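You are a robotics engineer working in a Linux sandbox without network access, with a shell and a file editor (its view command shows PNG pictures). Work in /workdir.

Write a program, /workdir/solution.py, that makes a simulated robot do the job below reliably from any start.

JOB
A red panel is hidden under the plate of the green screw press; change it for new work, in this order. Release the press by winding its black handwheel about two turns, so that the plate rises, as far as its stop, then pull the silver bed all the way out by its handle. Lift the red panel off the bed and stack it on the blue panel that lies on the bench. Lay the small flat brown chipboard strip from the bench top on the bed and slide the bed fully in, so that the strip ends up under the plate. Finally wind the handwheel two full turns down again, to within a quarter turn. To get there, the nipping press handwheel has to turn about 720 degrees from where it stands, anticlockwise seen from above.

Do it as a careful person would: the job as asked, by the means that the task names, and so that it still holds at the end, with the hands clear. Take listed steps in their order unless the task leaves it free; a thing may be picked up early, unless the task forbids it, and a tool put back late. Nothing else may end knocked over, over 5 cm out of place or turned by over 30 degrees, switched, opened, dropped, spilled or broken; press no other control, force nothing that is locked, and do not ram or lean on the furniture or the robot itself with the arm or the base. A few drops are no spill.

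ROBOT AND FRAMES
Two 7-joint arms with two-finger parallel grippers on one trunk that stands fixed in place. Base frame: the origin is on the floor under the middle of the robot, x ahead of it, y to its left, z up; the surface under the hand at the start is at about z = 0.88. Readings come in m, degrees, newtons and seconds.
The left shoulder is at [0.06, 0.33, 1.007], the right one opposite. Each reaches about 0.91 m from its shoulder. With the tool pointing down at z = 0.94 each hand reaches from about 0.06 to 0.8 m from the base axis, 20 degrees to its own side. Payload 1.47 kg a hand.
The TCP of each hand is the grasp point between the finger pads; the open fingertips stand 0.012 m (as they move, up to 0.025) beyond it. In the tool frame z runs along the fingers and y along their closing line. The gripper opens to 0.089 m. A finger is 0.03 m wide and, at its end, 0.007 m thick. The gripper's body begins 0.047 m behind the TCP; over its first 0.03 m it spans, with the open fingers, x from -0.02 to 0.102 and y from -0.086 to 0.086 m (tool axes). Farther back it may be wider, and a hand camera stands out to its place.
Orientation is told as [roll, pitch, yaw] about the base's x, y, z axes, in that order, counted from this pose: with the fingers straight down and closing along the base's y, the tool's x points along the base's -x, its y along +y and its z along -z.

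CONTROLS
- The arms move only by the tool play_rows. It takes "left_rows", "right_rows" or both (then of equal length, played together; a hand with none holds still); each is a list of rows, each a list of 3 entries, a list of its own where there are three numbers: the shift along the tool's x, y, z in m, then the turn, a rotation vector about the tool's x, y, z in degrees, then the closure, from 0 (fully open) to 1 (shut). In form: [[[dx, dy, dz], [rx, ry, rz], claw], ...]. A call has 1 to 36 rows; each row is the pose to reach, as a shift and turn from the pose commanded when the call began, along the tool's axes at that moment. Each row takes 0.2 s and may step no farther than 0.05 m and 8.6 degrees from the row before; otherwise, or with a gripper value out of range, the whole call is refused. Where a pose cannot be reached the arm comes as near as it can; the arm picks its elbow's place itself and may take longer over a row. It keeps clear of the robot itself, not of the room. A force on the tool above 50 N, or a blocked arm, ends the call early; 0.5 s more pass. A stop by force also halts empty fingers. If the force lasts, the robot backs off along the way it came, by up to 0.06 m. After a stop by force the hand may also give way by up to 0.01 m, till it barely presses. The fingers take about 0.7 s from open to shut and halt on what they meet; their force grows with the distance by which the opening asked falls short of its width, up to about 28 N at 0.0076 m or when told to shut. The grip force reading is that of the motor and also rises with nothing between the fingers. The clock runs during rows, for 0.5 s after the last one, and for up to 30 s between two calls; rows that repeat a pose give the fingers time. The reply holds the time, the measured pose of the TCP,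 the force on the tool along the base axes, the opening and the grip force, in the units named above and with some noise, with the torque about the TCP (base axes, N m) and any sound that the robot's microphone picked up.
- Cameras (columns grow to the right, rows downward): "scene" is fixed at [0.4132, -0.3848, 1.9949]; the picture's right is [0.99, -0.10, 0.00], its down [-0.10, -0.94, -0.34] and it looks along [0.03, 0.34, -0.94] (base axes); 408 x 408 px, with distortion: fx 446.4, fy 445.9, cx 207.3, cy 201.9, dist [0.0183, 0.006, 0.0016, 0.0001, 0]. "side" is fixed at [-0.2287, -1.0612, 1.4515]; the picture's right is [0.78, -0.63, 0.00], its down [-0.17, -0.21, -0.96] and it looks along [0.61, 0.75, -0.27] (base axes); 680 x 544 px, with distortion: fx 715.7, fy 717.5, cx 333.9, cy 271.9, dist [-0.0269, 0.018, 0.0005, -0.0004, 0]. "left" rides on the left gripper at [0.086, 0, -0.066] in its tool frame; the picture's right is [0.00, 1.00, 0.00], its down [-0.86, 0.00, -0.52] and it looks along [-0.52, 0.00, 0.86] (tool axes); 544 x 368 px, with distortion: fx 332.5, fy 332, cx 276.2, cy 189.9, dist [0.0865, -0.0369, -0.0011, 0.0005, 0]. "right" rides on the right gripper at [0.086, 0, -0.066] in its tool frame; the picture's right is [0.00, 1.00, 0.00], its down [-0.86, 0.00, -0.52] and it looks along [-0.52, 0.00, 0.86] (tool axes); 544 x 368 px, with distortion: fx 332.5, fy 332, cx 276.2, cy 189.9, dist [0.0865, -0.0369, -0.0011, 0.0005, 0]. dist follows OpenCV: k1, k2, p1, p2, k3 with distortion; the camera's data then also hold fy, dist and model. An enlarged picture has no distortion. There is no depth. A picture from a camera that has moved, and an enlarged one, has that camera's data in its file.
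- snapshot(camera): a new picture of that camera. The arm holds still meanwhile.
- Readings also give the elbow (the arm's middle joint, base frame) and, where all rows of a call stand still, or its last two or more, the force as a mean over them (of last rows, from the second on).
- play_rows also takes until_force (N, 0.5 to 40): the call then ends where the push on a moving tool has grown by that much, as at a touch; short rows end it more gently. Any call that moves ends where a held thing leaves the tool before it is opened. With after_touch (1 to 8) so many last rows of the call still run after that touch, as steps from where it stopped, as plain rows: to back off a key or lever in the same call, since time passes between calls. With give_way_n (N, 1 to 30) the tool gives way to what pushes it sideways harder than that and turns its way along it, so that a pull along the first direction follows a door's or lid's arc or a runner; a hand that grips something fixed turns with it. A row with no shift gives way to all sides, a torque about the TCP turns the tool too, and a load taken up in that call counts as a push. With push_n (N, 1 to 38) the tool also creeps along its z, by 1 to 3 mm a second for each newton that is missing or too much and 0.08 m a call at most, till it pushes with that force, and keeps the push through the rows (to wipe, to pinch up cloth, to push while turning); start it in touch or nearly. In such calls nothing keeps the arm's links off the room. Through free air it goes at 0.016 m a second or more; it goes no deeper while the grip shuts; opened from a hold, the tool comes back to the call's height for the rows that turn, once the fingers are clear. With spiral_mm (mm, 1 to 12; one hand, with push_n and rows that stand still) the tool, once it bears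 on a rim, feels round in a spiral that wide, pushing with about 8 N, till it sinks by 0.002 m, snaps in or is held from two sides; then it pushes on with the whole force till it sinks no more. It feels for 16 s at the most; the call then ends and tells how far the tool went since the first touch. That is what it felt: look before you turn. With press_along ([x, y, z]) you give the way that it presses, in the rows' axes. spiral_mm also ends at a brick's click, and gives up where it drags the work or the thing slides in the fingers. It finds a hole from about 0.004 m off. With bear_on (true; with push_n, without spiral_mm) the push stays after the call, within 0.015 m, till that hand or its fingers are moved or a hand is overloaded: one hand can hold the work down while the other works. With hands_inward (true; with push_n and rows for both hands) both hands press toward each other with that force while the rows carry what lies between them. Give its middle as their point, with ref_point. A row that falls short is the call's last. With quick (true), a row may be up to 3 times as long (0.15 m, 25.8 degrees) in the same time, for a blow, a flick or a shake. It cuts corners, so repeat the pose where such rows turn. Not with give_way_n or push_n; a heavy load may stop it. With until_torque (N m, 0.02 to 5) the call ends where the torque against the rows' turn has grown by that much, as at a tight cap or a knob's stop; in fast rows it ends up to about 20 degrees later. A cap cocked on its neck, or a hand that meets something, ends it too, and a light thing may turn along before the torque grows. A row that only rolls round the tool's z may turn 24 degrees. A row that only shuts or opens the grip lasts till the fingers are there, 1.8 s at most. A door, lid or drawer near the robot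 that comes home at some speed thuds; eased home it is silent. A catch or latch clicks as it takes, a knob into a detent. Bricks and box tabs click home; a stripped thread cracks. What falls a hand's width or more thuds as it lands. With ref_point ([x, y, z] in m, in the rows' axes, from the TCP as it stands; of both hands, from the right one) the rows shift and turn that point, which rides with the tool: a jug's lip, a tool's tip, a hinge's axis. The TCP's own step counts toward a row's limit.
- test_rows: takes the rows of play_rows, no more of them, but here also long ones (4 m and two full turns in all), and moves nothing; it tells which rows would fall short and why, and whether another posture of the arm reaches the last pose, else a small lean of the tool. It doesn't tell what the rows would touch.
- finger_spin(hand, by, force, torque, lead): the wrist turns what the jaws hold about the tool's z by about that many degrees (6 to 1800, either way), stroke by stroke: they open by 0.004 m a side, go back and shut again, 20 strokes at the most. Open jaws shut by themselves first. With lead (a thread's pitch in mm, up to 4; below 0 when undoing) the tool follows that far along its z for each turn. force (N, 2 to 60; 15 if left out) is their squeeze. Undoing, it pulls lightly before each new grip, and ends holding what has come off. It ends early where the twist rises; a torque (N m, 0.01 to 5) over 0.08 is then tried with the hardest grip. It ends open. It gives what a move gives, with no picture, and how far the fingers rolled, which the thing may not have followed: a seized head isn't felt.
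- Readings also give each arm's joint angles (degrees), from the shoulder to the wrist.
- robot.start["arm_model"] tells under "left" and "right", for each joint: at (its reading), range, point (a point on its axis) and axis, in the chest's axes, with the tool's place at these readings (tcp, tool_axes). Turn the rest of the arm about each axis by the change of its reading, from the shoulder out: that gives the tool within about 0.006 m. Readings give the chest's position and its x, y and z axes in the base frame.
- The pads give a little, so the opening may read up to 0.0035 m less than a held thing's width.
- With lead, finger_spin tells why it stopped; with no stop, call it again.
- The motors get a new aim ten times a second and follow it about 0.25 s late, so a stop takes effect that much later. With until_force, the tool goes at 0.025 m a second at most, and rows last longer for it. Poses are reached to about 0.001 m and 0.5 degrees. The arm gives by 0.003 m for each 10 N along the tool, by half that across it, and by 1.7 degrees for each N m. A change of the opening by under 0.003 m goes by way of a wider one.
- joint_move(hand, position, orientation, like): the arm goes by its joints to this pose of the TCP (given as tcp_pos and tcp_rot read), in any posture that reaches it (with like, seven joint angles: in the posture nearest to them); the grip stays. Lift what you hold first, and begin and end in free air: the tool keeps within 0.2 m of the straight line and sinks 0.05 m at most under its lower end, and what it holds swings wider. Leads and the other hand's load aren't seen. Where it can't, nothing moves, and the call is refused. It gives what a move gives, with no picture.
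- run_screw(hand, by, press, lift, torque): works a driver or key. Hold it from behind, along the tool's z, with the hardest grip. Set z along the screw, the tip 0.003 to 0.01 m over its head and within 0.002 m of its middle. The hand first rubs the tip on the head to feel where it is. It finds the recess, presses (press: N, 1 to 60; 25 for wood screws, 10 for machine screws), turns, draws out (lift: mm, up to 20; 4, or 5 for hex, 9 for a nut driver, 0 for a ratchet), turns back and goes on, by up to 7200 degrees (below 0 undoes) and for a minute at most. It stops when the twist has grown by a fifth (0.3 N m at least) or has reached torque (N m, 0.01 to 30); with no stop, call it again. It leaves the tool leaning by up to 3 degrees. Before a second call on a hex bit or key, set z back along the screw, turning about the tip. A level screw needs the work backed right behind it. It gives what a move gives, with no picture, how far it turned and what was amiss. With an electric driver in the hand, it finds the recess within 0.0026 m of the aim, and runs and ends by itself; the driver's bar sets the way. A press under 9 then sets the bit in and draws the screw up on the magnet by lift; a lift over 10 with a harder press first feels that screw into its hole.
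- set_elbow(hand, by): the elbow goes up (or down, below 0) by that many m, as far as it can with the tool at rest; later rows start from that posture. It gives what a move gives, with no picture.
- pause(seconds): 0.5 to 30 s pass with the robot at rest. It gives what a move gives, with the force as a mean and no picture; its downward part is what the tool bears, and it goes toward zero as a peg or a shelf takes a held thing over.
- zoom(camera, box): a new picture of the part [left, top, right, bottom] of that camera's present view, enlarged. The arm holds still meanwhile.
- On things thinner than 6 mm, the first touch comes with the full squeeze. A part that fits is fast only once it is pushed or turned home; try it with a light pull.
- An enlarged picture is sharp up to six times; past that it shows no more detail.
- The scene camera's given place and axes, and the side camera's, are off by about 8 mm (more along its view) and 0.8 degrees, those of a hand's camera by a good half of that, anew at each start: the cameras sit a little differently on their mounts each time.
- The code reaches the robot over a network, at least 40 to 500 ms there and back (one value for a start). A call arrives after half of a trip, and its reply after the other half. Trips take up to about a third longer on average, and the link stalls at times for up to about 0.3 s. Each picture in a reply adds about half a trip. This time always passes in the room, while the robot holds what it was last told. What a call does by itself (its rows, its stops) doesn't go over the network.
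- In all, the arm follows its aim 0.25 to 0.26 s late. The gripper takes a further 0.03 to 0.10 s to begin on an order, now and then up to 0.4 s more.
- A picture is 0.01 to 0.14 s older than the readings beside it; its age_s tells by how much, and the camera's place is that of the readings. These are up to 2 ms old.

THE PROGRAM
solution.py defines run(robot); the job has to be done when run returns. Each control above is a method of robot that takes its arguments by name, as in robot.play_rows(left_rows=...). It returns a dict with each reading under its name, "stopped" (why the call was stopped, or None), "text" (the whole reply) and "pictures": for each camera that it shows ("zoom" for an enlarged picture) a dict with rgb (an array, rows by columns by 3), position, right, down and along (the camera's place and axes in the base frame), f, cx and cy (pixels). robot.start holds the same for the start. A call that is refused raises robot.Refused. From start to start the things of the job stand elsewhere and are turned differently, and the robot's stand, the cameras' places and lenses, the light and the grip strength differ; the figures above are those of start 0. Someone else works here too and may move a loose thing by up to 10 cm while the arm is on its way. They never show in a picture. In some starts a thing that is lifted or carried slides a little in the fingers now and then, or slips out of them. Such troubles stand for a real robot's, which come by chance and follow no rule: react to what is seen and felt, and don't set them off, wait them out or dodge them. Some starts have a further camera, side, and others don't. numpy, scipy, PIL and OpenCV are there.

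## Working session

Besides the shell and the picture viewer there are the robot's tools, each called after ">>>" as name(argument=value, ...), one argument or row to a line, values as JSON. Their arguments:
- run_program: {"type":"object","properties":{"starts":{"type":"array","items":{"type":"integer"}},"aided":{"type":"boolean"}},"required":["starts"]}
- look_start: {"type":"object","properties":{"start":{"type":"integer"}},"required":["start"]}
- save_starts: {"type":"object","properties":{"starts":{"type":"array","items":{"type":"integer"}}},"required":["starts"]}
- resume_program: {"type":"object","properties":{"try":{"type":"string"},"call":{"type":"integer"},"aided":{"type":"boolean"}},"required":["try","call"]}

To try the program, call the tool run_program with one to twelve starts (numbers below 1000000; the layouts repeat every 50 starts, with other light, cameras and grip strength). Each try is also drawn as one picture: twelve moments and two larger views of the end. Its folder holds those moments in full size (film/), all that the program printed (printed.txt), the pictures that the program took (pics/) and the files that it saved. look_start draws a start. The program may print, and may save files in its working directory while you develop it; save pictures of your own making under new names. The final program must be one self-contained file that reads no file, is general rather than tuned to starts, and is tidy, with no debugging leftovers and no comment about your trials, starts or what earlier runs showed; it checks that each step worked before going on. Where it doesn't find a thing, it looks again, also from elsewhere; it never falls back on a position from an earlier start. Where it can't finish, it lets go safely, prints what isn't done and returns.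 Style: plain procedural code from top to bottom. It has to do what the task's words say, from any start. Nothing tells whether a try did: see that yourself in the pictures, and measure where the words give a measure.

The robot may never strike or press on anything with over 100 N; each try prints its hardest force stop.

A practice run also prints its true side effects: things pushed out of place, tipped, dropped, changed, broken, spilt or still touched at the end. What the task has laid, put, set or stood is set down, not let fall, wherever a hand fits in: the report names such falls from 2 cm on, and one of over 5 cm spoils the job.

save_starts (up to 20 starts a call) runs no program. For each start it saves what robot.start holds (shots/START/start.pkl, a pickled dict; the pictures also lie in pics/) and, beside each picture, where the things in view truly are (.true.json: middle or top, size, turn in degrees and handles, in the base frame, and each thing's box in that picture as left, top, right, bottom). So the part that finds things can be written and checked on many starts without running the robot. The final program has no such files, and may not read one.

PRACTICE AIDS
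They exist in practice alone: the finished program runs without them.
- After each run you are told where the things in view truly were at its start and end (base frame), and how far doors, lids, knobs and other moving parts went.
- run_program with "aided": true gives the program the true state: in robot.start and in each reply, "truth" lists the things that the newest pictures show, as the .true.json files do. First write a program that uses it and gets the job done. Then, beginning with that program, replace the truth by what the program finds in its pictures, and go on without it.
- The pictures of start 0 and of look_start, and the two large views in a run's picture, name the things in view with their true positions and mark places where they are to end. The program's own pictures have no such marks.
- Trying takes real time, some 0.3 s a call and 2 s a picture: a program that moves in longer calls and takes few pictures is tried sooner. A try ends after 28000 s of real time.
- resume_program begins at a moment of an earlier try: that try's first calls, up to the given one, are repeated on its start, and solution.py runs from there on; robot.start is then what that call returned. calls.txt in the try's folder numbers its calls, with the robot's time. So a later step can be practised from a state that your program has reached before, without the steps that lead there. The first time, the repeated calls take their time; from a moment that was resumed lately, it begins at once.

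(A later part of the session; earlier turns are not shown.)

```bash
cd /workdir && cat p1_motion.py p2_camera.py
```

```text
"""Change the work in the nipping press: wind up, bed out, red panel onto the blue one, strip in, wind down."""
from itertools import islice

import cv2
import numpy as np
from scipy.ndimage import map_coordinates
from scipy.optimize import least_squares, linprog, minimize
from scipy.spatial.transform import Rotation

HANDS = ("left", "right")
SIDE = {"left": 1.0, "right": -1.0}
UP = np.array([0.0, 0.0, 1.0])
TOOL_DOWN = np.diag([-1.0, 1.0, -1.0])
FULL_OPENING = 0.089
BENCH_HEIGHT, BENCH_COLOUR = 0.88, np.log([200, 175, 138])

# The things of the job, in metres. Heights count from the bench, lengths from the press's screw toward its back.
PANEL = (0.16, 0.11, 0.010)
STRIP = (0.07, 0.03, 0.004)
WHEEL_RADIUS, WHEEL_HEIGHT = 0.10, 0.262
BED_HEIGHT, BED_FRONT, BED_HALF_WIDTH, BED_TRAVEL = 0.042, -0.15, 0.095, 0.15
HANDLE_BAR, HANDLE_HALF_WIDTH = -0.19, 0.045
PLATE_HALF, PLATE_HEIGHT, BASE_HEIGHT = (0.068, 0.09), 0.10, 0.03
NEIGHBOUR_CORNER, NEIGHBOUR_ACROSS = (-0.115, 0.24), 0.41  # the tall foil press that stands to the left

# What the program knows: the robot, its last reply, the poses commanded, and what the cameras have found.
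known = {}


class Trouble(Exception):
    """A step cannot be finished."""


# ---------------------------------------------------------------- geometry

def heading(degrees):
    return np.array([np.cos(np.radians(degrees)), np.sin(np.radians(degrees)), 0.0])


def about(axis, degrees):
    return Rotation.from_rotvec(np.asarray(axis, float) * np.radians(degrees)).as_matrix()


def wrap(degrees, period=360.0):
    return (degrees + period / 2) % period - period / 2


def tool_axes(yaw, lean=0.0):
    """Fingers down with the camera on the side `yaw`; with `lean` the fingers swing up toward that side."""
    along = heading(yaw) * np.sin(np.radians(lean)) - UP * np.cos(np.radians(lean))
    camera_side = heading(yaw) * np.cos(np.radians(lean)) + UP * np.sin(np.radians(lean))
    return np.column_stack([camera_side, np.cross(along, camera_side), along])


def angle_between(a, b):
    return np.degrees(Rotation.from_matrix(a.T @ b).magnitude())


def shifted(pose, by):
    return pose[0] + by, pose[1]


def drawn_back(pose, by):
    """The pose that lies this far back along the fingers."""
    return shifted(pose, -by * pose[1][:, 2])


# ---------------------------------------------------------------- arm model

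def arm_frames(hand, joints):
    """The tool's pose and each joint's point and axis at these joint angles."""
    model = known["arm_model"][hand]
    turn, shift = np.eye(3), known["chest"].copy()
    points, axes = [], []
    for point, axis, zero, angle in zip(model["point"], model["axis"], model["at"], joints):
        points.append(turn @ point + shift)
        axes.append(turn @ axis)
        step = cv2.Rodrigues(np.radians(angle - zero) * np.array(axis))[0]
        shift = shift + turn @ (point - step @ point)
        turn = turn @ step
    return turn @ model["tcp"] + shift, turn @ np.array(model["tool_axes"]).T, np.array(points), np.array(axes)


def shoulder(hand):
    return arm_frames(hand, np.zeros(7))[2][1]


def solve_arm(hand, pose, seed=None):
    """Joint angles for a pose, elbow up and well inside the joint ranges, or None where it is out of reach."""
    low, high = np.array(known["arm_model"][hand]["range"]).T + [[10], [-10]]
    low[3] = 32
    if seed is None:
        reach = pose[0] - 0.2 * pose[1][:, 2] - shoulder(hand)
        seed = [-SIDE[hand] * np.degrees(np.arctan2(reach[1], reach[0])), 15, 0, 85, 0, 50, 0]
    joints = np.array(seed, float)
    for count in range(60):
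        position, axes, joint_points, joint_axes = arm_frames(hand, joints)
        miss = np.r_[pose[0] - position, 0.3 * cv2.Rodrigues(pose[1] @ axes.T)[0].ravel()]
        if count > 10 and np.linalg.norm(miss) < 5e-4:
            return joints
        jacobian = np.vstack([np.cross(joint_axes, position - joint_points).T, 0.3 * joint_axes.T])
        inverse = jacobian.T @ np.linalg.inv(jacobian @ jacobian.T + 1e-4 * np.eye(6))
        step = np.degrees(inverse @ miss)
        if count < 20:
            step -= 0.3 * (np.eye(7) - inverse @ jacobian)[:, 2] * joints[2]
        joints = np.clip(joints + step * min(1.0, 15 / max(np.abs(step).max(), 1e-9)), low, high)
    return None


# ---------------------------------------------------------------- moving

def measured(hand):
    reply = known["reply"]
    axes = Rotation.from_euler("xyz", reply[hand + "_tcp_rot"], degrees=True).as_matrix() @ TOOL_DOWN
    return np.array(reply[hand + "_tcp_pos"]), axes


def force(hand):
    reply = known["reply"]
    return np.array(reply.get(hand + "_mean force", reply[hand + "_wrist_force"]))


def opening(hand):
    return known["reply"][hand + "_gripper_width"]


def settle(hands=HANDS):
    """Let the arms come to rest and take their measured poses as the commanded ones."""
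    known["reply"] = known["robot"].pause(seconds=0.5)
    for hand in hands:
        known["aim"][hand] = measured(hand)


def nearest_on(route, position):
    """The pose along a route that lies nearest to this position."""
    poses = [(place, end[1]) for start, end in zip(route, route[1:]) for place in np.linspace(start[0], end[0], 30)]
    return min(poses, key=lambda pose: np.linalg.norm(pose[0] - position))


def play(routes, step=0.045, turn=8.3, **options):
    """Lead the hands through their routes together; returns why the motion ended early, or None.

    A route is a list of poses (position, axes); a third entry sets the opening from there on.
    """
    rows = {hand: [] for hand in routes}
    last = {hand: known["aim"][hand] for hand in routes}
    width = {hand: known["width"][hand] for hand in routes}
    for goals in zip(*routes.values()):
        count = 1
        for hand, goal in zip(routes, goals):
            count = max(count, np.linalg.norm(goal[0] - last[hand][0]) / step,
                        angle_between(goal[1], last[hand][1]) / turn)
        count = int(np.ceil(count - 1e-6))
        for hand, goal in zip(routes, goals):
            position, axes = last[hand]
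            swing = Rotation.from_matrix(axes.T @ goal[1]).as_rotvec()
            width[hand] = goal[2] if len(goal) > 2 else width[hand]
            for part in np.arange(1, count + 1) / count:
                rows[hand].append((position + part * (goal[0] - position),
                                   axes @ Rotation.from_rotvec(part * swing).as_matrix(), width[hand]))
            last[hand] = goal[:2]
    for first in range(0, len(next(iter(rows.values()))), 36):
        batch = {hand: rows[hand][first:first + 36] for hand in routes}
        arguments = {}
        for hand in routes:
            origin, axes = known["aim"][hand]
            arguments[hand + "_rows"] = [
                [(axes.T @ (p - origin)).tolist(), Rotation.from_matrix(axes.T @ r).as_rotvec(degrees=True).tolist(),
                 float(np.clip(1 - w / FULL_OPENING, 0, 1))] for p, r, w in batch[hand]]
        reply = known["reply"] = known["robot"].play_rows(**arguments, **options)
        ended = reply["stopped"] or ("out of reach" if "out of reach" in reply["text"] else None)
        for hand in routes:
            if "on the row's line" in reply["text"]:
                known["aim"][hand] = nearest_on([known["aim"][hand]] + batch[hand], measured(hand)[0])
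            else:
                known["aim"][hand] = measured(hand) if ended else batch[hand][-1][:2]
            known["width"][hand] = batch[hand][-1][2]
            if ended and len({row[2] for row in batch[hand]}) > 1:
                known["width"][hand] = opening(hand)
        if ended:
            return ended
    return None


def travel(routes, **options):
    """A motion through free air, which has to arrive."""
    ended = play(routes, **options)
    if ended:
        raise Trouble("a hand did not get through: " + ended)


def set_opening(hand, width):
    play({hand: [(*known["aim"][hand], width)]})


def repose(hand, pose):
    """Take the arm by its joints to a pose high over the bench, in its regular posture."""
    joints = solve_arm(hand, pose)
    if joints is None:
        raise Trouble("the %s arm does not reach its place" % hand)
    angles = Rotation.from_matrix(pose[1] @ TOOL_DOWN).as_euler("xyz", degrees=True)
    known["reply"] = known["robot"].joint_move(hand=hand, position=pose[0].tolist(), orientation=angles.tolist(),
                                               like=joints.tolist())
    known["aim"][hand] = measured(hand)


def straighten(hands):
    """Where an arm has drifted out of its regular posture, take it back there, with the hand in its place."""
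    for hand in hands:
        regular = solve_arm(hand, known["aim"][hand])
        if regular is not None and np.abs(regular - known["reply"][hand + "_joint angles"]).max() > 40:
            repose(hand, known["aim"][hand])


def rest_pose(hand):
    return np.array([0.42, 0.30 * SIDE[hand], 1.22]), tool_axes(0, 25)


def wake(robot):
    start = robot.start
    known.clear()
    known.update(robot=robot, reply=start, arm_model=start["arm_model"], chest=np.array(start["chest position"]))
    known["aim"] = {hand: measured(hand) for hand in HANDS}
    known["width"] = {hand: opening(hand) for hand in HANDS}
    known["mount"] = {hand: np.zeros(6) for hand in HANDS}
    known["balance"] = {hand: np.ones(3) for hand in HANDS}
    known.update(bench=BENCH_HEIGHT, pulled=0.0, wound=0.0)


# ---------------------------------------------------------------- cameras

def as_view(hand, picture):
    """A hand camera's picture, white-balanced, with the part that the hand's own fingers cover marked as unseen."""
    view = dict(picture, camera=hand, rgb=np.minimum(picture["rgb"] * known["balance"][hand], 255).astype(np.float32))
    view["axes"] = np.column_stack([picture["right"], picture["down"], picture["along"]])
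    view["seen"] = np.ones(view["rgb"].shape[:2], np.uint8)
    position, axes = measured(hand)
    half = opening(hand) / 2
    for side in (-1, 1):
        corners = [[x, side * (half + y), z] for x in (-0.018, 0.018)
                   for y, z in ((-0.003, 0.029 - 0.25 * half), (0.013, 0.029 - 0.25 * half),
                                (-0.003, -0.04), (0.03, -0.04))]
        finger = project(view, position + np.array(corners) @ axes.T, np.zeros(6))
        cv2.fillConvexPoly(view["seen"], cv2.convexHull(np.clip(finger, -2000, 2000).astype(np.int32)), 0)
    return view


def look(hand):
    return as_view(hand, known["robot"].snapshot(camera=hand)["pictures"][hand])


def wood_colour(view):
    """The logarithm of the bench's colour in this view."""
    rgb = np.log(view["rgb"][view["seen"] > 0][::7] + 5)
    warmth, redness = rgb[:, 0] - rgb[:, 2], rgb[:, 0] - rgb[:, 1]
    wood = (warmth > 0.2) & (warmth < 0.8) & (redness < 0.28) & (rgb[:, 1] > np.log(70))
    return np.median(rgb[wood], 0) if wood.sum() > 200 else BENCH_COLOUR


def balance_white(view):
    """Take the colour cast out of this camera's further pictures, judging by a view of the bench."""
    gains = known["balance"][view["camera"]] * np.exp(BENCH_COLOUR - wood_colour(view))
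    known["balance"][view["camera"]] = gains / gains.min()


def camera_place(view, error=None):
    """The camera's position and axes, corrected by the error of its mount."""
    if error is None:
        error = known["mount"][view["camera"]]
    return view["position"] + view["axes"] @ error[:3], view["axes"] @ cv2.Rodrigues(error[3:])[0]


def project(view, points, error=None):
    position, axes = camera_place(view, error)
    local = (points - position) @ axes
    depth = np.maximum(local[..., 2], 1e-3)
    x, y = np.clip(local[..., 0] / depth, -1.25, 1.25), np.clip(local[..., 1] / depth, -1.0, 1.0)
    k1, k2, p1, p2, k3 = view.get("dist", np.zeros(5))
    r2 = x * x + y * y
    radial = 1 + r2 * (k1 + r2 * (k2 + r2 * k3))
    u = x * radial + 2 * p1 * x * y + p2 * (r2 + 2 * x * x)
    v = y * radial + 2 * p2 * x * y + p1 * (r2 + 2 * y * y)
    return np.stack([view["cx"] + view["f"] * u, view["cy"] + view.get("fy", view["f"]) * v], -1)


def colours(view, points):
    """The colour that the view shows at each of these points in the room; NaN where it does not see them."""
    pixels = project(view, points).reshape(-1, 2).astype(np.float32)
    count = len(pixels)
    pixels = np.resize(pixels, (count // 1024 + 1, 1024, 2))
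    rgb = cv2.remap(view["rgb"], pixels, None, cv2.INTER_LINEAR, borderMode=cv2.BORDER_REPLICATE).reshape(-1, 3)
    seen = cv2.remap(view["seen"], pixels, None, cv2.INTER_NEAREST).ravel()
    rgb[seen == 0] = np.nan
    return rgb[:count].reshape(points.shape)


def plane_grid(low, high, z, cell, slope=(0.0, 0.0)):
    """Points of a plane, `z` high at its middle, as a picture whose rows run along x and whose columns along y."""
    spots = np.stack(np.meshgrid(np.arange(low[0], high[0], cell), np.arange(low[1], high[1], cell), indexing="ij"), -1)
    return np.dstack([spots, z + (spots - np.add(low, high) / 2) @ slope])


def texture(rgb):
    """Fine grain of a top view as an 8-bit picture, and where it shows bare wood."""
    seen = np.isfinite(rgb[..., 0])
    rgb = np.nan_to_num(rgb) + 1
    wood = seen & (rgb[..., 0] > 1.2 * rgb[..., 2]) & (rgb[..., 0] < 1.45 * rgb[..., 1]) & (rgb[..., 1] > 50)
    wood = cv2.morphologyEx(wood.astype(np.uint8), cv2.MORPH_CLOSE, np.ones((3, 3)))
    grey, weight = np.log(rgb.sum(-1)), wood.astype(np.float32)
    smooth = cv2.GaussianBlur(grey * weight, (0, 0), 6) / (cv2.GaussianBlur(weight, (0, 0), 6) + 1e-6)
    grain = cv2.GaussianBlur((grey - smooth) * weight, (0, 0), 1.0)
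    return np.clip(128 + 900 * grain, 0, 255).astype(np.uint8), cv2.erode(wood, np.ones((15, 15)))


def shared_marks(first, second, grid, reach):
    """Marks in the wood that two top views both show: where each of them puts them."""
    (image_a, wood_a), (image_b, wood_b) = first, second
    marks = cv2.goodFeaturesToTrack(image_a, 80, 0.02, 14, mask=wood_a & wood_b, blockSize=9)
    pairs = []
    for column, row in ([] if marks is None else marks[:, 0].astype(int)):
        border = 12 + reach
        if min(row, column, image_a.shape[0] - 1 - row, image_a.shape[1] - 1 - column) < border:
            continue
        patch = image_a[row - 12:row + 13, column - 12:column + 13]
        around = image_b[row - border:row + border + 1, column - border:column + border + 1]
        match = cv2.matchTemplate(around, patch, cv2.TM_CCOEFF_NORMED)
        i, j = np.unravel_index(match.argmax(), match.shape)
        if match[i, j] < 0.7 or min(i, j) == 0 or max(i, j) == 2 * reach:
            continue
        fine = [0.5 * (a - c) / (a - 2 * b + c - 1e-9) for a, b, c in (match[i - 1:i + 2, j], match[i, j - 1:j + 2])]
        slip = (np.array([i, j]) - reach + fine) * (grid[1, 0, 0] - grid[0, 0, 0])
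        pairs.append((grid[row, column], grid[row, column] + np.r_[slip, 0]))
    return np.array(pairs).reshape(-1, 2, 3)


def calibrate(views):
    """Find the errors of the hand cameras' mounts and the bench's height, so that all views of the wood agree."""
    guess = np.r_[known["mount"]["left"], known["mount"]["right"], known["bench"]]
    spread = np.r_[np.tile([0.005] * 3 + [0.009] * 3, 2), 0.005]
    usual = np.r_[np.zeros(12), BENCH_HEIGHT]
    agreeing = 0
    for reach in (20, 5):
        grid = plane_grid((0.2, -0.62), (0.8, 0.62), known["bench"], 0.0015)
        tops = [texture(colours(view, grid)) for view in views]
        links = []
        for a in range(len(views)):
            for b in range(a):
                marks = shared_marks(tops[a], tops[b], grid, reach)
                if len(marks) >= 4:
                    places = camera_place(views[a]), camera_place(views[b])
                    links.append([(views[index], (marks[:, end] - places[end][0]) @ places[end][1])
                                  for end, index in enumerate((a, b))])

        def misses(values):
            mounts = {"left": values[:6], "right": values[6:12]}
            result = [0.0005 * (values - usual) / spread]
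            for link in links:
                spots = []
                for view, rays in link:
                    position, axes = camera_place(view, mounts[view["camera"]])
                    rays = rays @ axes.T
                    spots.append(position[:2] + rays[:, :2] * (values[12] - position[2]) / rays[:, 2:])
                result.append((spots[0] - spots[1]).ravel())
            return np.concatenate(result)

        for scale in (0.004, 0.0006):
            guess = least_squares(misses, guess, loss="cauchy", f_scale=scale, x_scale=spread).x
        known["mount"], known["bench"] = {"left": guess[:6], "right": guess[6:12]}, guess[12]
        agreeing = np.sum(np.abs(misses(guess)[13:]).reshape(-1, 2).max(1) < 0.001)
    return agreeing
```

```bash
cd /workdir && cat p3_find.py p4_press.py
```

```text
# ---------------------------------------------------------------- finding things

def ramp(value, zero, one):
    return np.clip((value - zero) / (one - zero), 0, 1)


def mean_of_seen(values, axis=0, otherwise=np.nan):
    values = np.asarray(values)
    count = np.isfinite(values).sum(axis)
    return np.where(count > 0, np.nansum(values, axis) / np.maximum(count, 1), otherwise)


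def on_press(along, across, height, press=None):
    """Points given in the press's own axes, in the base frame."""
    x, y, yaw = known["press"] if press is None else press
    along, across, height = (np.asarray(value, float)[..., None] for value in (along, across, height))
    return np.array([x, y, known["bench"]]) + along * heading(yaw) + across * heading(yaw + 90) + height * UP


def press_axes(points):
    """The inverse of on_press: along, across and height of points of the base frame."""
    return np.moveaxis((points - on_press(0, 0, 0)) @ about(UP, known["press"][2]), -1, 0)


def over_bed(points, margin=0.0):
    along, across, _ = press_axes(points)
    return (along > BED_FRONT - known["pulled"] - margin) & (np.abs(across) < BED_HALF_WIDTH + margin)


def black_tube(views, middles, directions, radius, margin):
    """How well a black tube runs through these points: black inside its silhouette, something else outside."""
    scores = []
    for view in views:
        sideways = np.cross(directions, middles - view["position"])
        sideways /= np.linalg.norm(sideways, axis=-1, keepdims=True)
        edges = []
        for sign in (-1, 1):
            inner = np.log(colours(view, middles + sign * (radius - margin) * sideways) + 15)
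            outer = np.log(colours(view, middles + sign * (radius + margin) * sideways) + 15)
            tint = np.abs(inner[..., 0] - inner[..., 1]) + np.maximum(inner[..., 1] - inner[..., 2], 0)
            black = ramp(inner[..., 1], np.log(165), np.log(115)) * ramp(tint, 0.2, 0.08)
            step = outer - inner
            edges.append(black * np.tanh(np.maximum(step.mean(-1), 0) + 2 * np.ptp(step, axis=-1)))
        scores.append(np.sqrt(edges[0] * edges[1]))
    return np.nansum(scores, (0, -1)) / np.maximum(np.isfinite(scores).sum((0, -1)), middles.shape[-2])


def wheel_score(views, centres, margin=0.003):
    outward = np.array([heading(angle) for angle in range(0, 360, 10)])
    return black_tube(views, centres[..., None, :] + WHEEL_RADIUS * outward, np.cross(UP, outward), 0.0085, margin)


def handle_score(views, press, pulled):
    along = np.r_[np.full(9, HANDLE_BAR), np.tile(HANDLE_BAR + np.array([0.012, 0.018, 0.024]), 2)]
    across = np.r_[np.linspace(-0.033, 0.033, 9), np.repeat([-HANDLE_HALF_WIDTH, HANDLE_HALF_WIDTH], 3)]
    directions = np.array([heading(press[2] + 90)] * 9 + [heading(press[2])] * 6)
    return black_tube(views, on_press(along - pulled, across, BED_HEIGHT, press), directions, 0.005, 0.003)


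def polish(score, guess, steps):
    """The top of `score` near `guess`."""
    simplex = np.vstack([guess, guess + np.diag(steps)])
    best = minimize(lambda values: -score(values), guess, method="Nelder-Mead",
                    options=dict(initial_simplex=simplex, xatol=1e-4, fatol=1e-4, maxfev=250))
    return best.x, -best.fun


def find_press(views):
    """The place of the press's screw and its turn (x, y, yaw), from its handwheel and the bed's handle."""
    centres = plane_grid((0.55, -0.4), (0.95, 0.4), known["bench"] + WHEEL_HEIGHT, 0.007).reshape(-1, 3)
    centre = centres[wheel_score(views, centres, 0.005).argmax()]
    place, _ = polish(lambda xy: wheel_score(views, np.r_[xy, centre[2]]), centre[:2], [0.004, 0.004])
    yaw = max(np.arange(-40, 40, 0.5), key=lambda trial: handle_score(views, (*place, trial), 0.0))

    def scores(values):
        return wheel_score(views, np.r_[values[:2], centre[2]]), handle_score(views, values * [1, 1, 200], 0.0)

    values, _ = polish(lambda trial: sum(scores(trial)), np.r_[place, yaw / 200], [0.002] * 3)
    return values * [1, 1, 200] if min(scores(values)) > 0.25 else None


def find_bed(views):
    """How far the bed is pulled out."""
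    places = np.arange(-0.01, BED_TRAVEL + 0.01, 0.001)
    scores = [handle_score(views, known["press"], pulled) for pulled in places]
    return places[np.argmax(scores)] if max(scores) > 0.3 else None


def find_peg(view):
    """The angle of the wheel's wooden peg, anticlockwise from the press's front."""
    angles = np.arange(-180.0, 180.0)
    turns = np.radians(angles)[:, None]
    line = on_press(-WHEEL_RADIUS * np.cos(turns), -WHEEL_RADIUS * np.sin(turns),
                    WHEEL_HEIGHT + np.linspace(0.02, 0.085, 12))
    sideways = np.cross(line - view["position"], UP)
    sideways /= np.linalg.norm(sideways, axis=-1, keepdims=True)

    def brown(offset):
        red, green, blue = np.moveaxis(np.log(colours(view, line + offset * sideways) + 5), -1, 0)
        return np.nan_to_num(ramp(red - green, 0.24, 0.36) * ramp((green - blue) / (np.abs(red - green) + 0.05), 0.3, 0.5))

    scores = (brown(-0.007) + brown(0) + brown(0.007) - brown(-0.015) - brown(0.015)).mean(1) / 3
    scores = np.convolve(np.r_[scores[-3:], scores, scores[:3]], np.ones(7) / 7, "valid")
    return angles[scores.argmax()] if scores.max() > 0.4 else None


def likeness(kind, view, grid):
    """How much each point of a plane looks like that thing, from 0 to 1; NaN where that cannot be told."""
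    rgb = np.log(colours(view, grid) + 5)
    under_bed = known["bench"] + BED_HEIGHT - grid[..., 2:]
    if under_bed.max() > 0 and kind != "wood":
        sight = view["position"] - grid
        rgb[over_bed(grid + sight * under_bed / sight[..., 2:], 0.005)] = np.nan
    red, green, blue = np.moveaxis(rgb, -1, 0)
    reddish = ramp(red - green, 0.28, 0.5) * ramp((green - blue) / (np.abs(red - green) + 0.05), 0.55, 0.35)
    if kind == "red":
        return reddish
    if kind == "blue":
        return np.where(reddish > 0.3, np.nan, ramp(blue - red, 0.06, 0.26))
    red, green, blue = np.moveaxis(rgb - wood_colour(view), -1, 0)
    greyness = blue - (red + green) / 2
    if kind == "wood":
        return ramp(np.abs(greyness), 0.25, 0.19) * ramp(np.abs(red - green), 0.16, 0.1) * ramp(green, -1.0, -0.8)
    alike = ramp(greyness, 0.04, 0.145) * ramp(greyness, 0.29, 0.22) * ramp(red - green, -0.16, -0.11)
    return np.where(np.maximum(red, blue) < -0.75, np.nan, alike)


def outline(size, spacing):
    """Points round a rectangle about the origin, and the outward direction at each."""
    points, outward = [], []
    for axis in (0, 1):
        count = int(size[1 - axis] / spacing)
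        for sign in (-1, 1):
            for along in (np.arange(count) + 0.5) / count - 0.5:
                points.append(np.roll([sign * size[axis] / 2, along * size[1 - axis]], axis))
                outward.append(np.roll([sign, 0.0], axis))
    return np.array(points), np.array(outward)


def fit_flat(kind, size, views, middle, yaw, slope):
    """Fit the thing's outline near a guess: its middle, its yaw, how clear its edges are and the share of them seen."""
    reach = np.hypot(*size[:2]) / 2 + 0.025
    grid = plane_grid(middle[:2] - reach, middle[:2] + reach, middle[2], 0.001, slope)
    alike = mean_of_seen([likeness(kind, view, grid) for view in views])
    points, outward = outline(size, 0.004)

    def edges(values, depths):
        """The step in likeness across the outline; `values` are x, y, yaw / 1000 and the blur that widens it."""
        turn = about(UP, values[2] * 1000)[:2, :2]
        samples = []
        for depth in np.r_[-depths, depths] + values[3]:
            cells = (values[:2] + (points + depth * outward) @ turn.T - grid[0, 0, :2]) * 1000
            samples.append(map_coordinates(alike, cells.T, order=1, cval=np.nan))
        return np.mean(samples[:len(depths)], 0) - np.mean(samples[len(depths):], 0)

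    values = np.r_[middle[:2], yaw / 1000, 0.0]
    for depths in (np.array([0.002, 0.005, 0.008]), np.array([0.001, 0.002, 0.003])):
        values, _ = polish(lambda trial: np.nan_to_num(edges(trial, depths)).mean() - (trial[3] / (0.1 * size[1])) ** 2,
                           values, [0.002, 0.002, 0.003, -0.001])
    contrast = edges(values, np.array([0.003, 0.004]))
    sides = [contrast[outward @ way > 0.5] for way in ([1, 0], [-1, 0], [0, 1], [0, -1])]
    weakest = min([np.nanmean(side) for side in sides if np.isfinite(side).mean() > 0.3], default=0)
    return dict(middle=np.r_[values[:2], middle[2]], yaw=wrap(values[2] * 1000, 180), size=size, slope=slope,
                clear=np.sqrt(max(weakest, 0) * max(mean_of_seen(contrast, otherwise=0), 0)),
                share=np.isfinite(contrast).mean())


def find_flat(kind, views, floor, near=None, within=0.16, slope=(0.0, 0.0)):
    """A flat oblong thing that lies at the height `floor`; its `middle` is that of its top face."""
    size, cell = (STRIP, 0.002) if kind == "strip" else (PANEL, 0.004)
    low, high = ((0.12, -0.7), (0.78, 0.7)) if near is None else (near[:2] - within - 0.1, near[:2] + within + 0.1)
    grid = plane_grid(low, high, floor + size[2], cell, slope)
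    alike = mean_of_seen([likeness(kind, view, grid) for view in views]).astype(np.float32)
    inside_map, outside_map = np.nan_to_num(alike, nan=0.3), np.nan_to_num(alike, nan=0.15)
    reach = int(np.hypot(*size[:2]) / 2 / cell) + 5
    offsets = np.stack(np.mgrid[-reach:reach + 1, -reach:reach + 1], -1) * cell
    yaws, scores = np.arange(0, 180, 7.5), []
    for yaw in yaws:
        beyond = (np.abs(offsets @ about(UP, yaw)[:2, :2]) - np.array(size[:2]) / 2).max(-1)
        inner, outer = beyond < -0.5 * cell, (beyond > 0.5 * cell) & (beyond < 4 * cell)
        scores.append(cv2.filter2D(inside_map, -1, np.float32(inner / inner.sum()))
                      - cv2.filter2D(outside_map, -1, np.float32(outer / outer.sum())))
    best, best_yaw = np.max(scores, 0), yaws[np.argmax(scores, 0)]
    if near is not None:
        best[np.linalg.norm(grid[..., :2] - near[:2], axis=-1) > within] = 0
    fits = []
    for _ in range(6):
        index = np.unravel_index(best.argmax(), best.shape)
        if best[index] < 0.2 or any(certainty(fit) > 0.8 for fit in fits):
            break
        fits.append(fit_flat(kind, size, views, grid[index], best_yaw[index], slope))
        best[np.linalg.norm(grid - grid[index], axis=-1) < size[0] / 2] = 0
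    return best_fit([fit for fit in fits if fit["clear"] > 0.3 and fit["share"] > 0.4])


def certainty(fit):
    return fit["clear"] * np.sqrt(fit["share"])


def best_fit(fits):
    return max(filter(None, fits), key=certainty, default=None)


def find_lying(kind, views):
    """One of the loose things of the job, be it on the bench, on a panel or on the bed."""
    thing = find_flat(kind, views, known["bench"])
    beneath = [known[panel] for panel in {"blue": [], "red": ["blue"], "strip": ["blue", "red"]}[kind] if panel in known]
    tops = [panel["middle"][2] for panel in beneath if thing and not on_bed(panel) and beyond(thing["middle"], panel) < 0]
    if tops:
        thing = find_flat(kind, views, max(tops), thing["middle"], 0.03)
    laid = find_flat(kind, views, known["bench"] + BED_HEIGHT, on_press(-known["pulled"], 0, 0))
    return best_fit([thing, laid if laid and over_bed(laid["middle"]) else None])


def floor_of(thing):
    return thing["middle"][2] - thing["size"][2]


def on_bed(thing):
    return floor_of(thing) > known["bench"] + BED_HEIGHT / 2


def find_again(kind, views, thing):
    """The thing once more, from close by; None where it is no longer about where it was."""
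    return find_flat(kind, views, floor_of(thing), thing["middle"], 0.015, thing["slope"])


def bare_room(views):
    """A function that tells how far points on the bench are from anything that is not bare wood."""
    cell = 0.005
    grid = plane_grid((0.1, -0.75), (0.8, 0.75), known["bench"], cell)
    covered = np.uint8(np.nan_to_num([likeness("wood", view, grid) for view in views]).max(0) < 0.5)
    room = cell * cv2.distanceTransform(1 - cv2.morphologyEx(covered, cv2.MORPH_OPEN, np.ones((4, 4))), cv2.DIST_L2, 3)
    return lambda points: map_coordinates(room, ((np.atleast_2d(points) - grid[0, 0]) / cell).T[:2], order=1)


# ---------------------------------------------------------------- first look

def rest(hands=HANDS):
    """Raise the hands straight up and take them to their resting places, open; by their joints where need be."""
    routes = {}
    for hand in hands:
        position, axes = known["aim"][hand]
        routes[hand] = [(np.r_[position[:2], max(position[2], known["bench"] + 0.12)], axes),
                        (*rest_pose(hand), FULL_OPENING)]
    ended = play(routes)
    if ended and min(known["aim"][hand][0][2] for hand in hands) < known["bench"] + 0.1:
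        raise Trouble("a hand cannot be raised: " + ended)
    for hand in hands if ended else []:
        repose(hand, rest_pose(hand))
    straighten(hands)


def survey():
    """Look over the bench with both hand cameras, calibrate them, and find the press."""
    pictures = known["robot"].start["pictures"]
    views = [as_view(hand, pictures[hand]) for hand in HANDS if hand in pictures]
    for hand in HANDS:
        repose(hand, rest_pose(hand))
    for hand in HANDS:
        views.append(look(hand))
        balance_white(views[-1])
    first_of_press = len(views)
    for sideways, turned in ((0.0, 0), (0.07, 10), (-0.07, -10)):
        for (x, y, z), yaw, lean in (((0.53, 0.17, 1.31), 12, 62), ((0.46, 0.17, 1.11), 15, 45)):
            travel({hand: [(np.array([x, y * SIDE[hand] + sideways, z]), tool_axes(turned - yaw * SIDE[hand], lean),
                            FULL_OPENING)] for hand in HANDS})
            views += [look(hand) for hand in HANDS]
        if calibrate(views) >= 60:
            known["press"] = find_press(views[first_of_press:])
            if known["press"] is not None:
                return views
    raise Trouble("the press was not found")


def seek(*kinds):
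    """Look over the bench for the loose things, from further places as long as one of `kinds` is not plainly seen."""
    views, found, wanted = [], {}, ("blue", "red", "strip")
    for along, y, height, lean in ((-0.30, 0.21, 0.33, 22), (-0.37, 0.15, 0.24, 25), (-0.30, 0.37, 0.27, 15),
                                   (-0.27, 0.13, 0.20, 15)):
        x, _, z = on_press(along, 0, height)
        travel({hand: [(np.array([x, y * SIDE[hand], z]), tool_axes(0, lean), FULL_OPENING)] for hand in HANDS})
        settle()
        if not views:
            straighten(HANDS)
        views += [look(hand) for hand in HANDS]
        for kind in wanted:
            found[kind] = find_lying(kind, views)
            if found[kind] and (kind in kinds or certainty(found[kind]) > 0.45):
                known[kind] = found[kind]
        wanted = [kind for kind in kinds if not found[kind] or certainty(found[kind]) <= 0.45]
        if not wanted:
            break
    known.update(bare_room=bare_room(views), views=views)
    return found


# ---------------------------------------------------------------- the handwheel

def wheel_hands():
    """The hand that turns the wheel, which is the one from the farther shoulder, and the hand that watches."""
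    return HANDS if known["press"][1] < -0.005 else HANDS[::-1]


def rim_pose(angle, clear=0.0):
    """The hand, level, with the rim between its fingers at this angle from the front, or `clear` outside it.

    It points straight at the press, not along its arm, so that the wrist stays well bent all through a stroke.
    """
    side = SIDE[wheel_hands()[0]]
    radius = WHEEL_RADIUS + 0.002 + clear
    position = on_press(-radius * np.cos(np.radians(angle)), -radius * np.sin(np.radians(angle)), WHEEL_HEIGHT)
    yaw = known["press"][2] + 2 * side + 0.1 * angle
    return position, np.column_stack([heading(yaw - 90 * side), -side * UP, heading(yaw)])


def wheel_standby(angle=0.0):
    return shifted(rim_pose(angle, 0.1), 0.04 * UP)


def watch_pose(aside=0.0):
    side = SIDE[wheel_hands()[1]]
    return on_press(-0.25, side * (0.16 + aside), 0.45), tool_axes(known["press"][2] - side * (31 + 150 * aside), 80)


def read_wheel():
    """Bring the count of how far the wheel has been turned up to date, from where its peg is seen."""
    hand = wheel_hands()[1]
    for aside in (0.0, 0.05, -0.05):
        if np.linalg.norm(known["aim"][hand][0] - watch_pose(aside)[0]) > 0.01:
            travel({hand: [(*watch_pose(aside), FULL_OPENING)]})
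        peg = find_peg(look(hand))
        if peg is not None:
            known["wound"] += wrap(peg - known.get("peg", peg))
            known["peg"] = peg
            return
    raise Trouble("the handwheel's peg is not to be seen")


def angle_on_rim(hand):
    offset = on_press(0, 0, 0) - known["aim"][hand][0]
    return wrap(np.degrees(np.arctan2(offset[1], offset[0])) - known["press"][2])


def off_rim(hand):
    """The route by which the hand opens and draws straight out from the wheel."""
    position, axes = known["aim"][hand]
    if np.linalg.norm(position - on_press(0, 0, WHEEL_HEIGHT)) > WHEEL_RADIUS + 0.045:
        return []
    return [(position, axes, 0.045), (rim_pose(angle_on_rim(hand), 0.055)[0], axes)]


def leave_rim(hand):
    travel({hand: off_rim(hand) + [wheel_standby(angle_on_rim(hand)), wheel_standby()]})
    settle()


def take_rim(hand, angle, width):
    route, now = off_rim(hand), angle_on_rim(hand)
    route += [rim_pose(part, 0.055) for part in np.linspace(now, angle, int(abs(angle - now) / 15) + 2)[1:]]
    route += [rim_pose(angle, 0.025), rim_pose(angle, 0.008), rim_pose(angle), (*rim_pose(angle), width)]
    return play({hand: route}) is None and 0.012 < opening(hand) < 0.024


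def feel_for_stop(hand, last):
    """Turn the held wheel slowly on, up to the angle `last`; True where it is held up twice at the same place."""
    set_opening(hand, 0.006)
    while last - angle_on_rim(hand) > 3:
        begun = angle_on_rim(hand)
        ended = play({hand: [rim_pose(angle) for angle in np.arange(begun + 2, last + 0.1, 2.0)]}, until_force=14)
        if not ended or "force" not in ended:
            return False
        if angle_on_rim(hand) - begun < 2.5:
            return True
    return False


def wind(goal, to_stop):
    """Turn the wheel by its rim, stroke by stroke, to `goal` degrees anticlockwise of where it first stood.

    With `to_stop` it is eased against its stop, which is to come at about that angle.
    The strokes keep to the front of the wheel, where the lower finger is clear of the press's crossbar. The grip is
    light, so that the rim can swivel in it, and is made firmer only where the wheel does not follow.
    """
    hand, watcher = wheel_hands()
    way = 1 if to_stop else -1
    first, last = -40 * way, 40 * way
    rest()
    travel({watcher: [(*watch_pose(), FULL_OPENING)], hand: [(*wheel_standby(), 0.045)]})
    straighten([hand])
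    read_wheel()
    at_stop, idle, width = False, 0, 0.0148
    while not (at_stop if to_stop else way * (goal - known["wound"]) < 8):
        before = known["wound"]
        remaining = way * (goal - before)
        if idle == 4 or remaining < -120:
            raise Trouble("the handwheel does not turn as it should")
        start = first
        if abs(wrap(known["peg"] - start)) < 33:
            start = known["peg"] + 33 * way
        span = float(np.clip(remaining - 10 * to_stop, 0, way * (last - start)))
        if take_rim(hand, start, width):
            angles = start + way * np.linspace(0, span, int(span / 12) + 2)[1:]
            ended = play({hand: [rim_pose(angle) for angle in angles]}) if span > 0 else None
            if to_stop and not ended:
                at_stop = feel_for_stop(hand, min(last, start + span + 36))
            if ended or known["reply"][hand + "_joint angles"][5] < 28:
                leave_rim(hand)
                straighten([hand])
        read_wheel()
        at_stop = at_stop and way * (goal - known["wound"]) < 45
        gained = way * (known["wound"] - before)
        idle = idle + 1 if gained < 4 else 0
        if gained < span / 2:
            width = max(width - 0.001, 0.011)
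    leave_rim(hand)
    read_wheel()
    if abs(goal - known["wound"]) > (120 if to_stop else 30):
        raise Trouble("the handwheel did not stay where it was turned to")
    rest()


# ---------------------------------------------------------------- the bed

def handle_pose(pulled):
    """A hand from above with the bar of the bed's handle between its fingers."""
    yaw = known["press"][2]
    axes = about(heading(yaw + 90), -12) @ tool_axes(yaw + 90)
    return on_press(HANDLE_BAR - pulled, 0, BED_HEIGHT) - 0.009 * axes[:, 2], axes


def read_bed(hand="right"):
    """See how far the bed is out, from over its handle."""
    for aside in (0.0, 0.05, -0.05):
        position, axes = handle_pose(known["pulled"])
        travel({hand: [(position + [-0.04, aside, 0.14], axes, 0.07)]})
        pulled = find_bed([look(hand)])
        if pulled is not None:
            known["pulled"] = pulled
            return pulled
    raise Trouble("the bed's handle is not to be seen")


def slide_bed(goal, hand="right"):
    """Slide the bed by its handle till it is `goal` out; at either end it is eased against its stop."""
    to_stop = goal in (0.0, BED_TRAVEL)
    rest()
    for _ in range(4):
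        pulled = read_bed(hand)
        way = np.sign(goal - pulled) if not to_stop else (1 if goal else -1)
        travel({hand: [(*shifted(handle_pose(pulled), 0.03 * UP), 0.032)]})
        arrived = False
        if not play({hand: [handle_pose(pulled)]}, step=0.005, until_force=8):
            set_opening(hand, 0.0)
            if 0.005 < opening(hand) < 0.016:
                near = goal - way * 0.01 * to_stop
                arrived = way * (near - pulled) <= 0 or not play({hand: [handle_pose(near)]}, step=0.015)
                if arrived and to_stop:
                    arrived = bool(play({hand: [handle_pose(goal + way * 0.012)]}, step=0.001, until_force=14))
        position, axes = known["aim"][hand]
        known["pulled"] = (handle_pose(0)[0] - position) @ heading(known["press"][2])
        travel({hand: [(position, axes, 0.032), (position + 0.04 * UP, axes)]})
        if abs(read_bed(hand) - goal) < 0.005 and arrived:
            known["pulled"] = goal if to_stop else known["pulled"]
            return
    raise Trouble("the bed does not slide to where it should")
```

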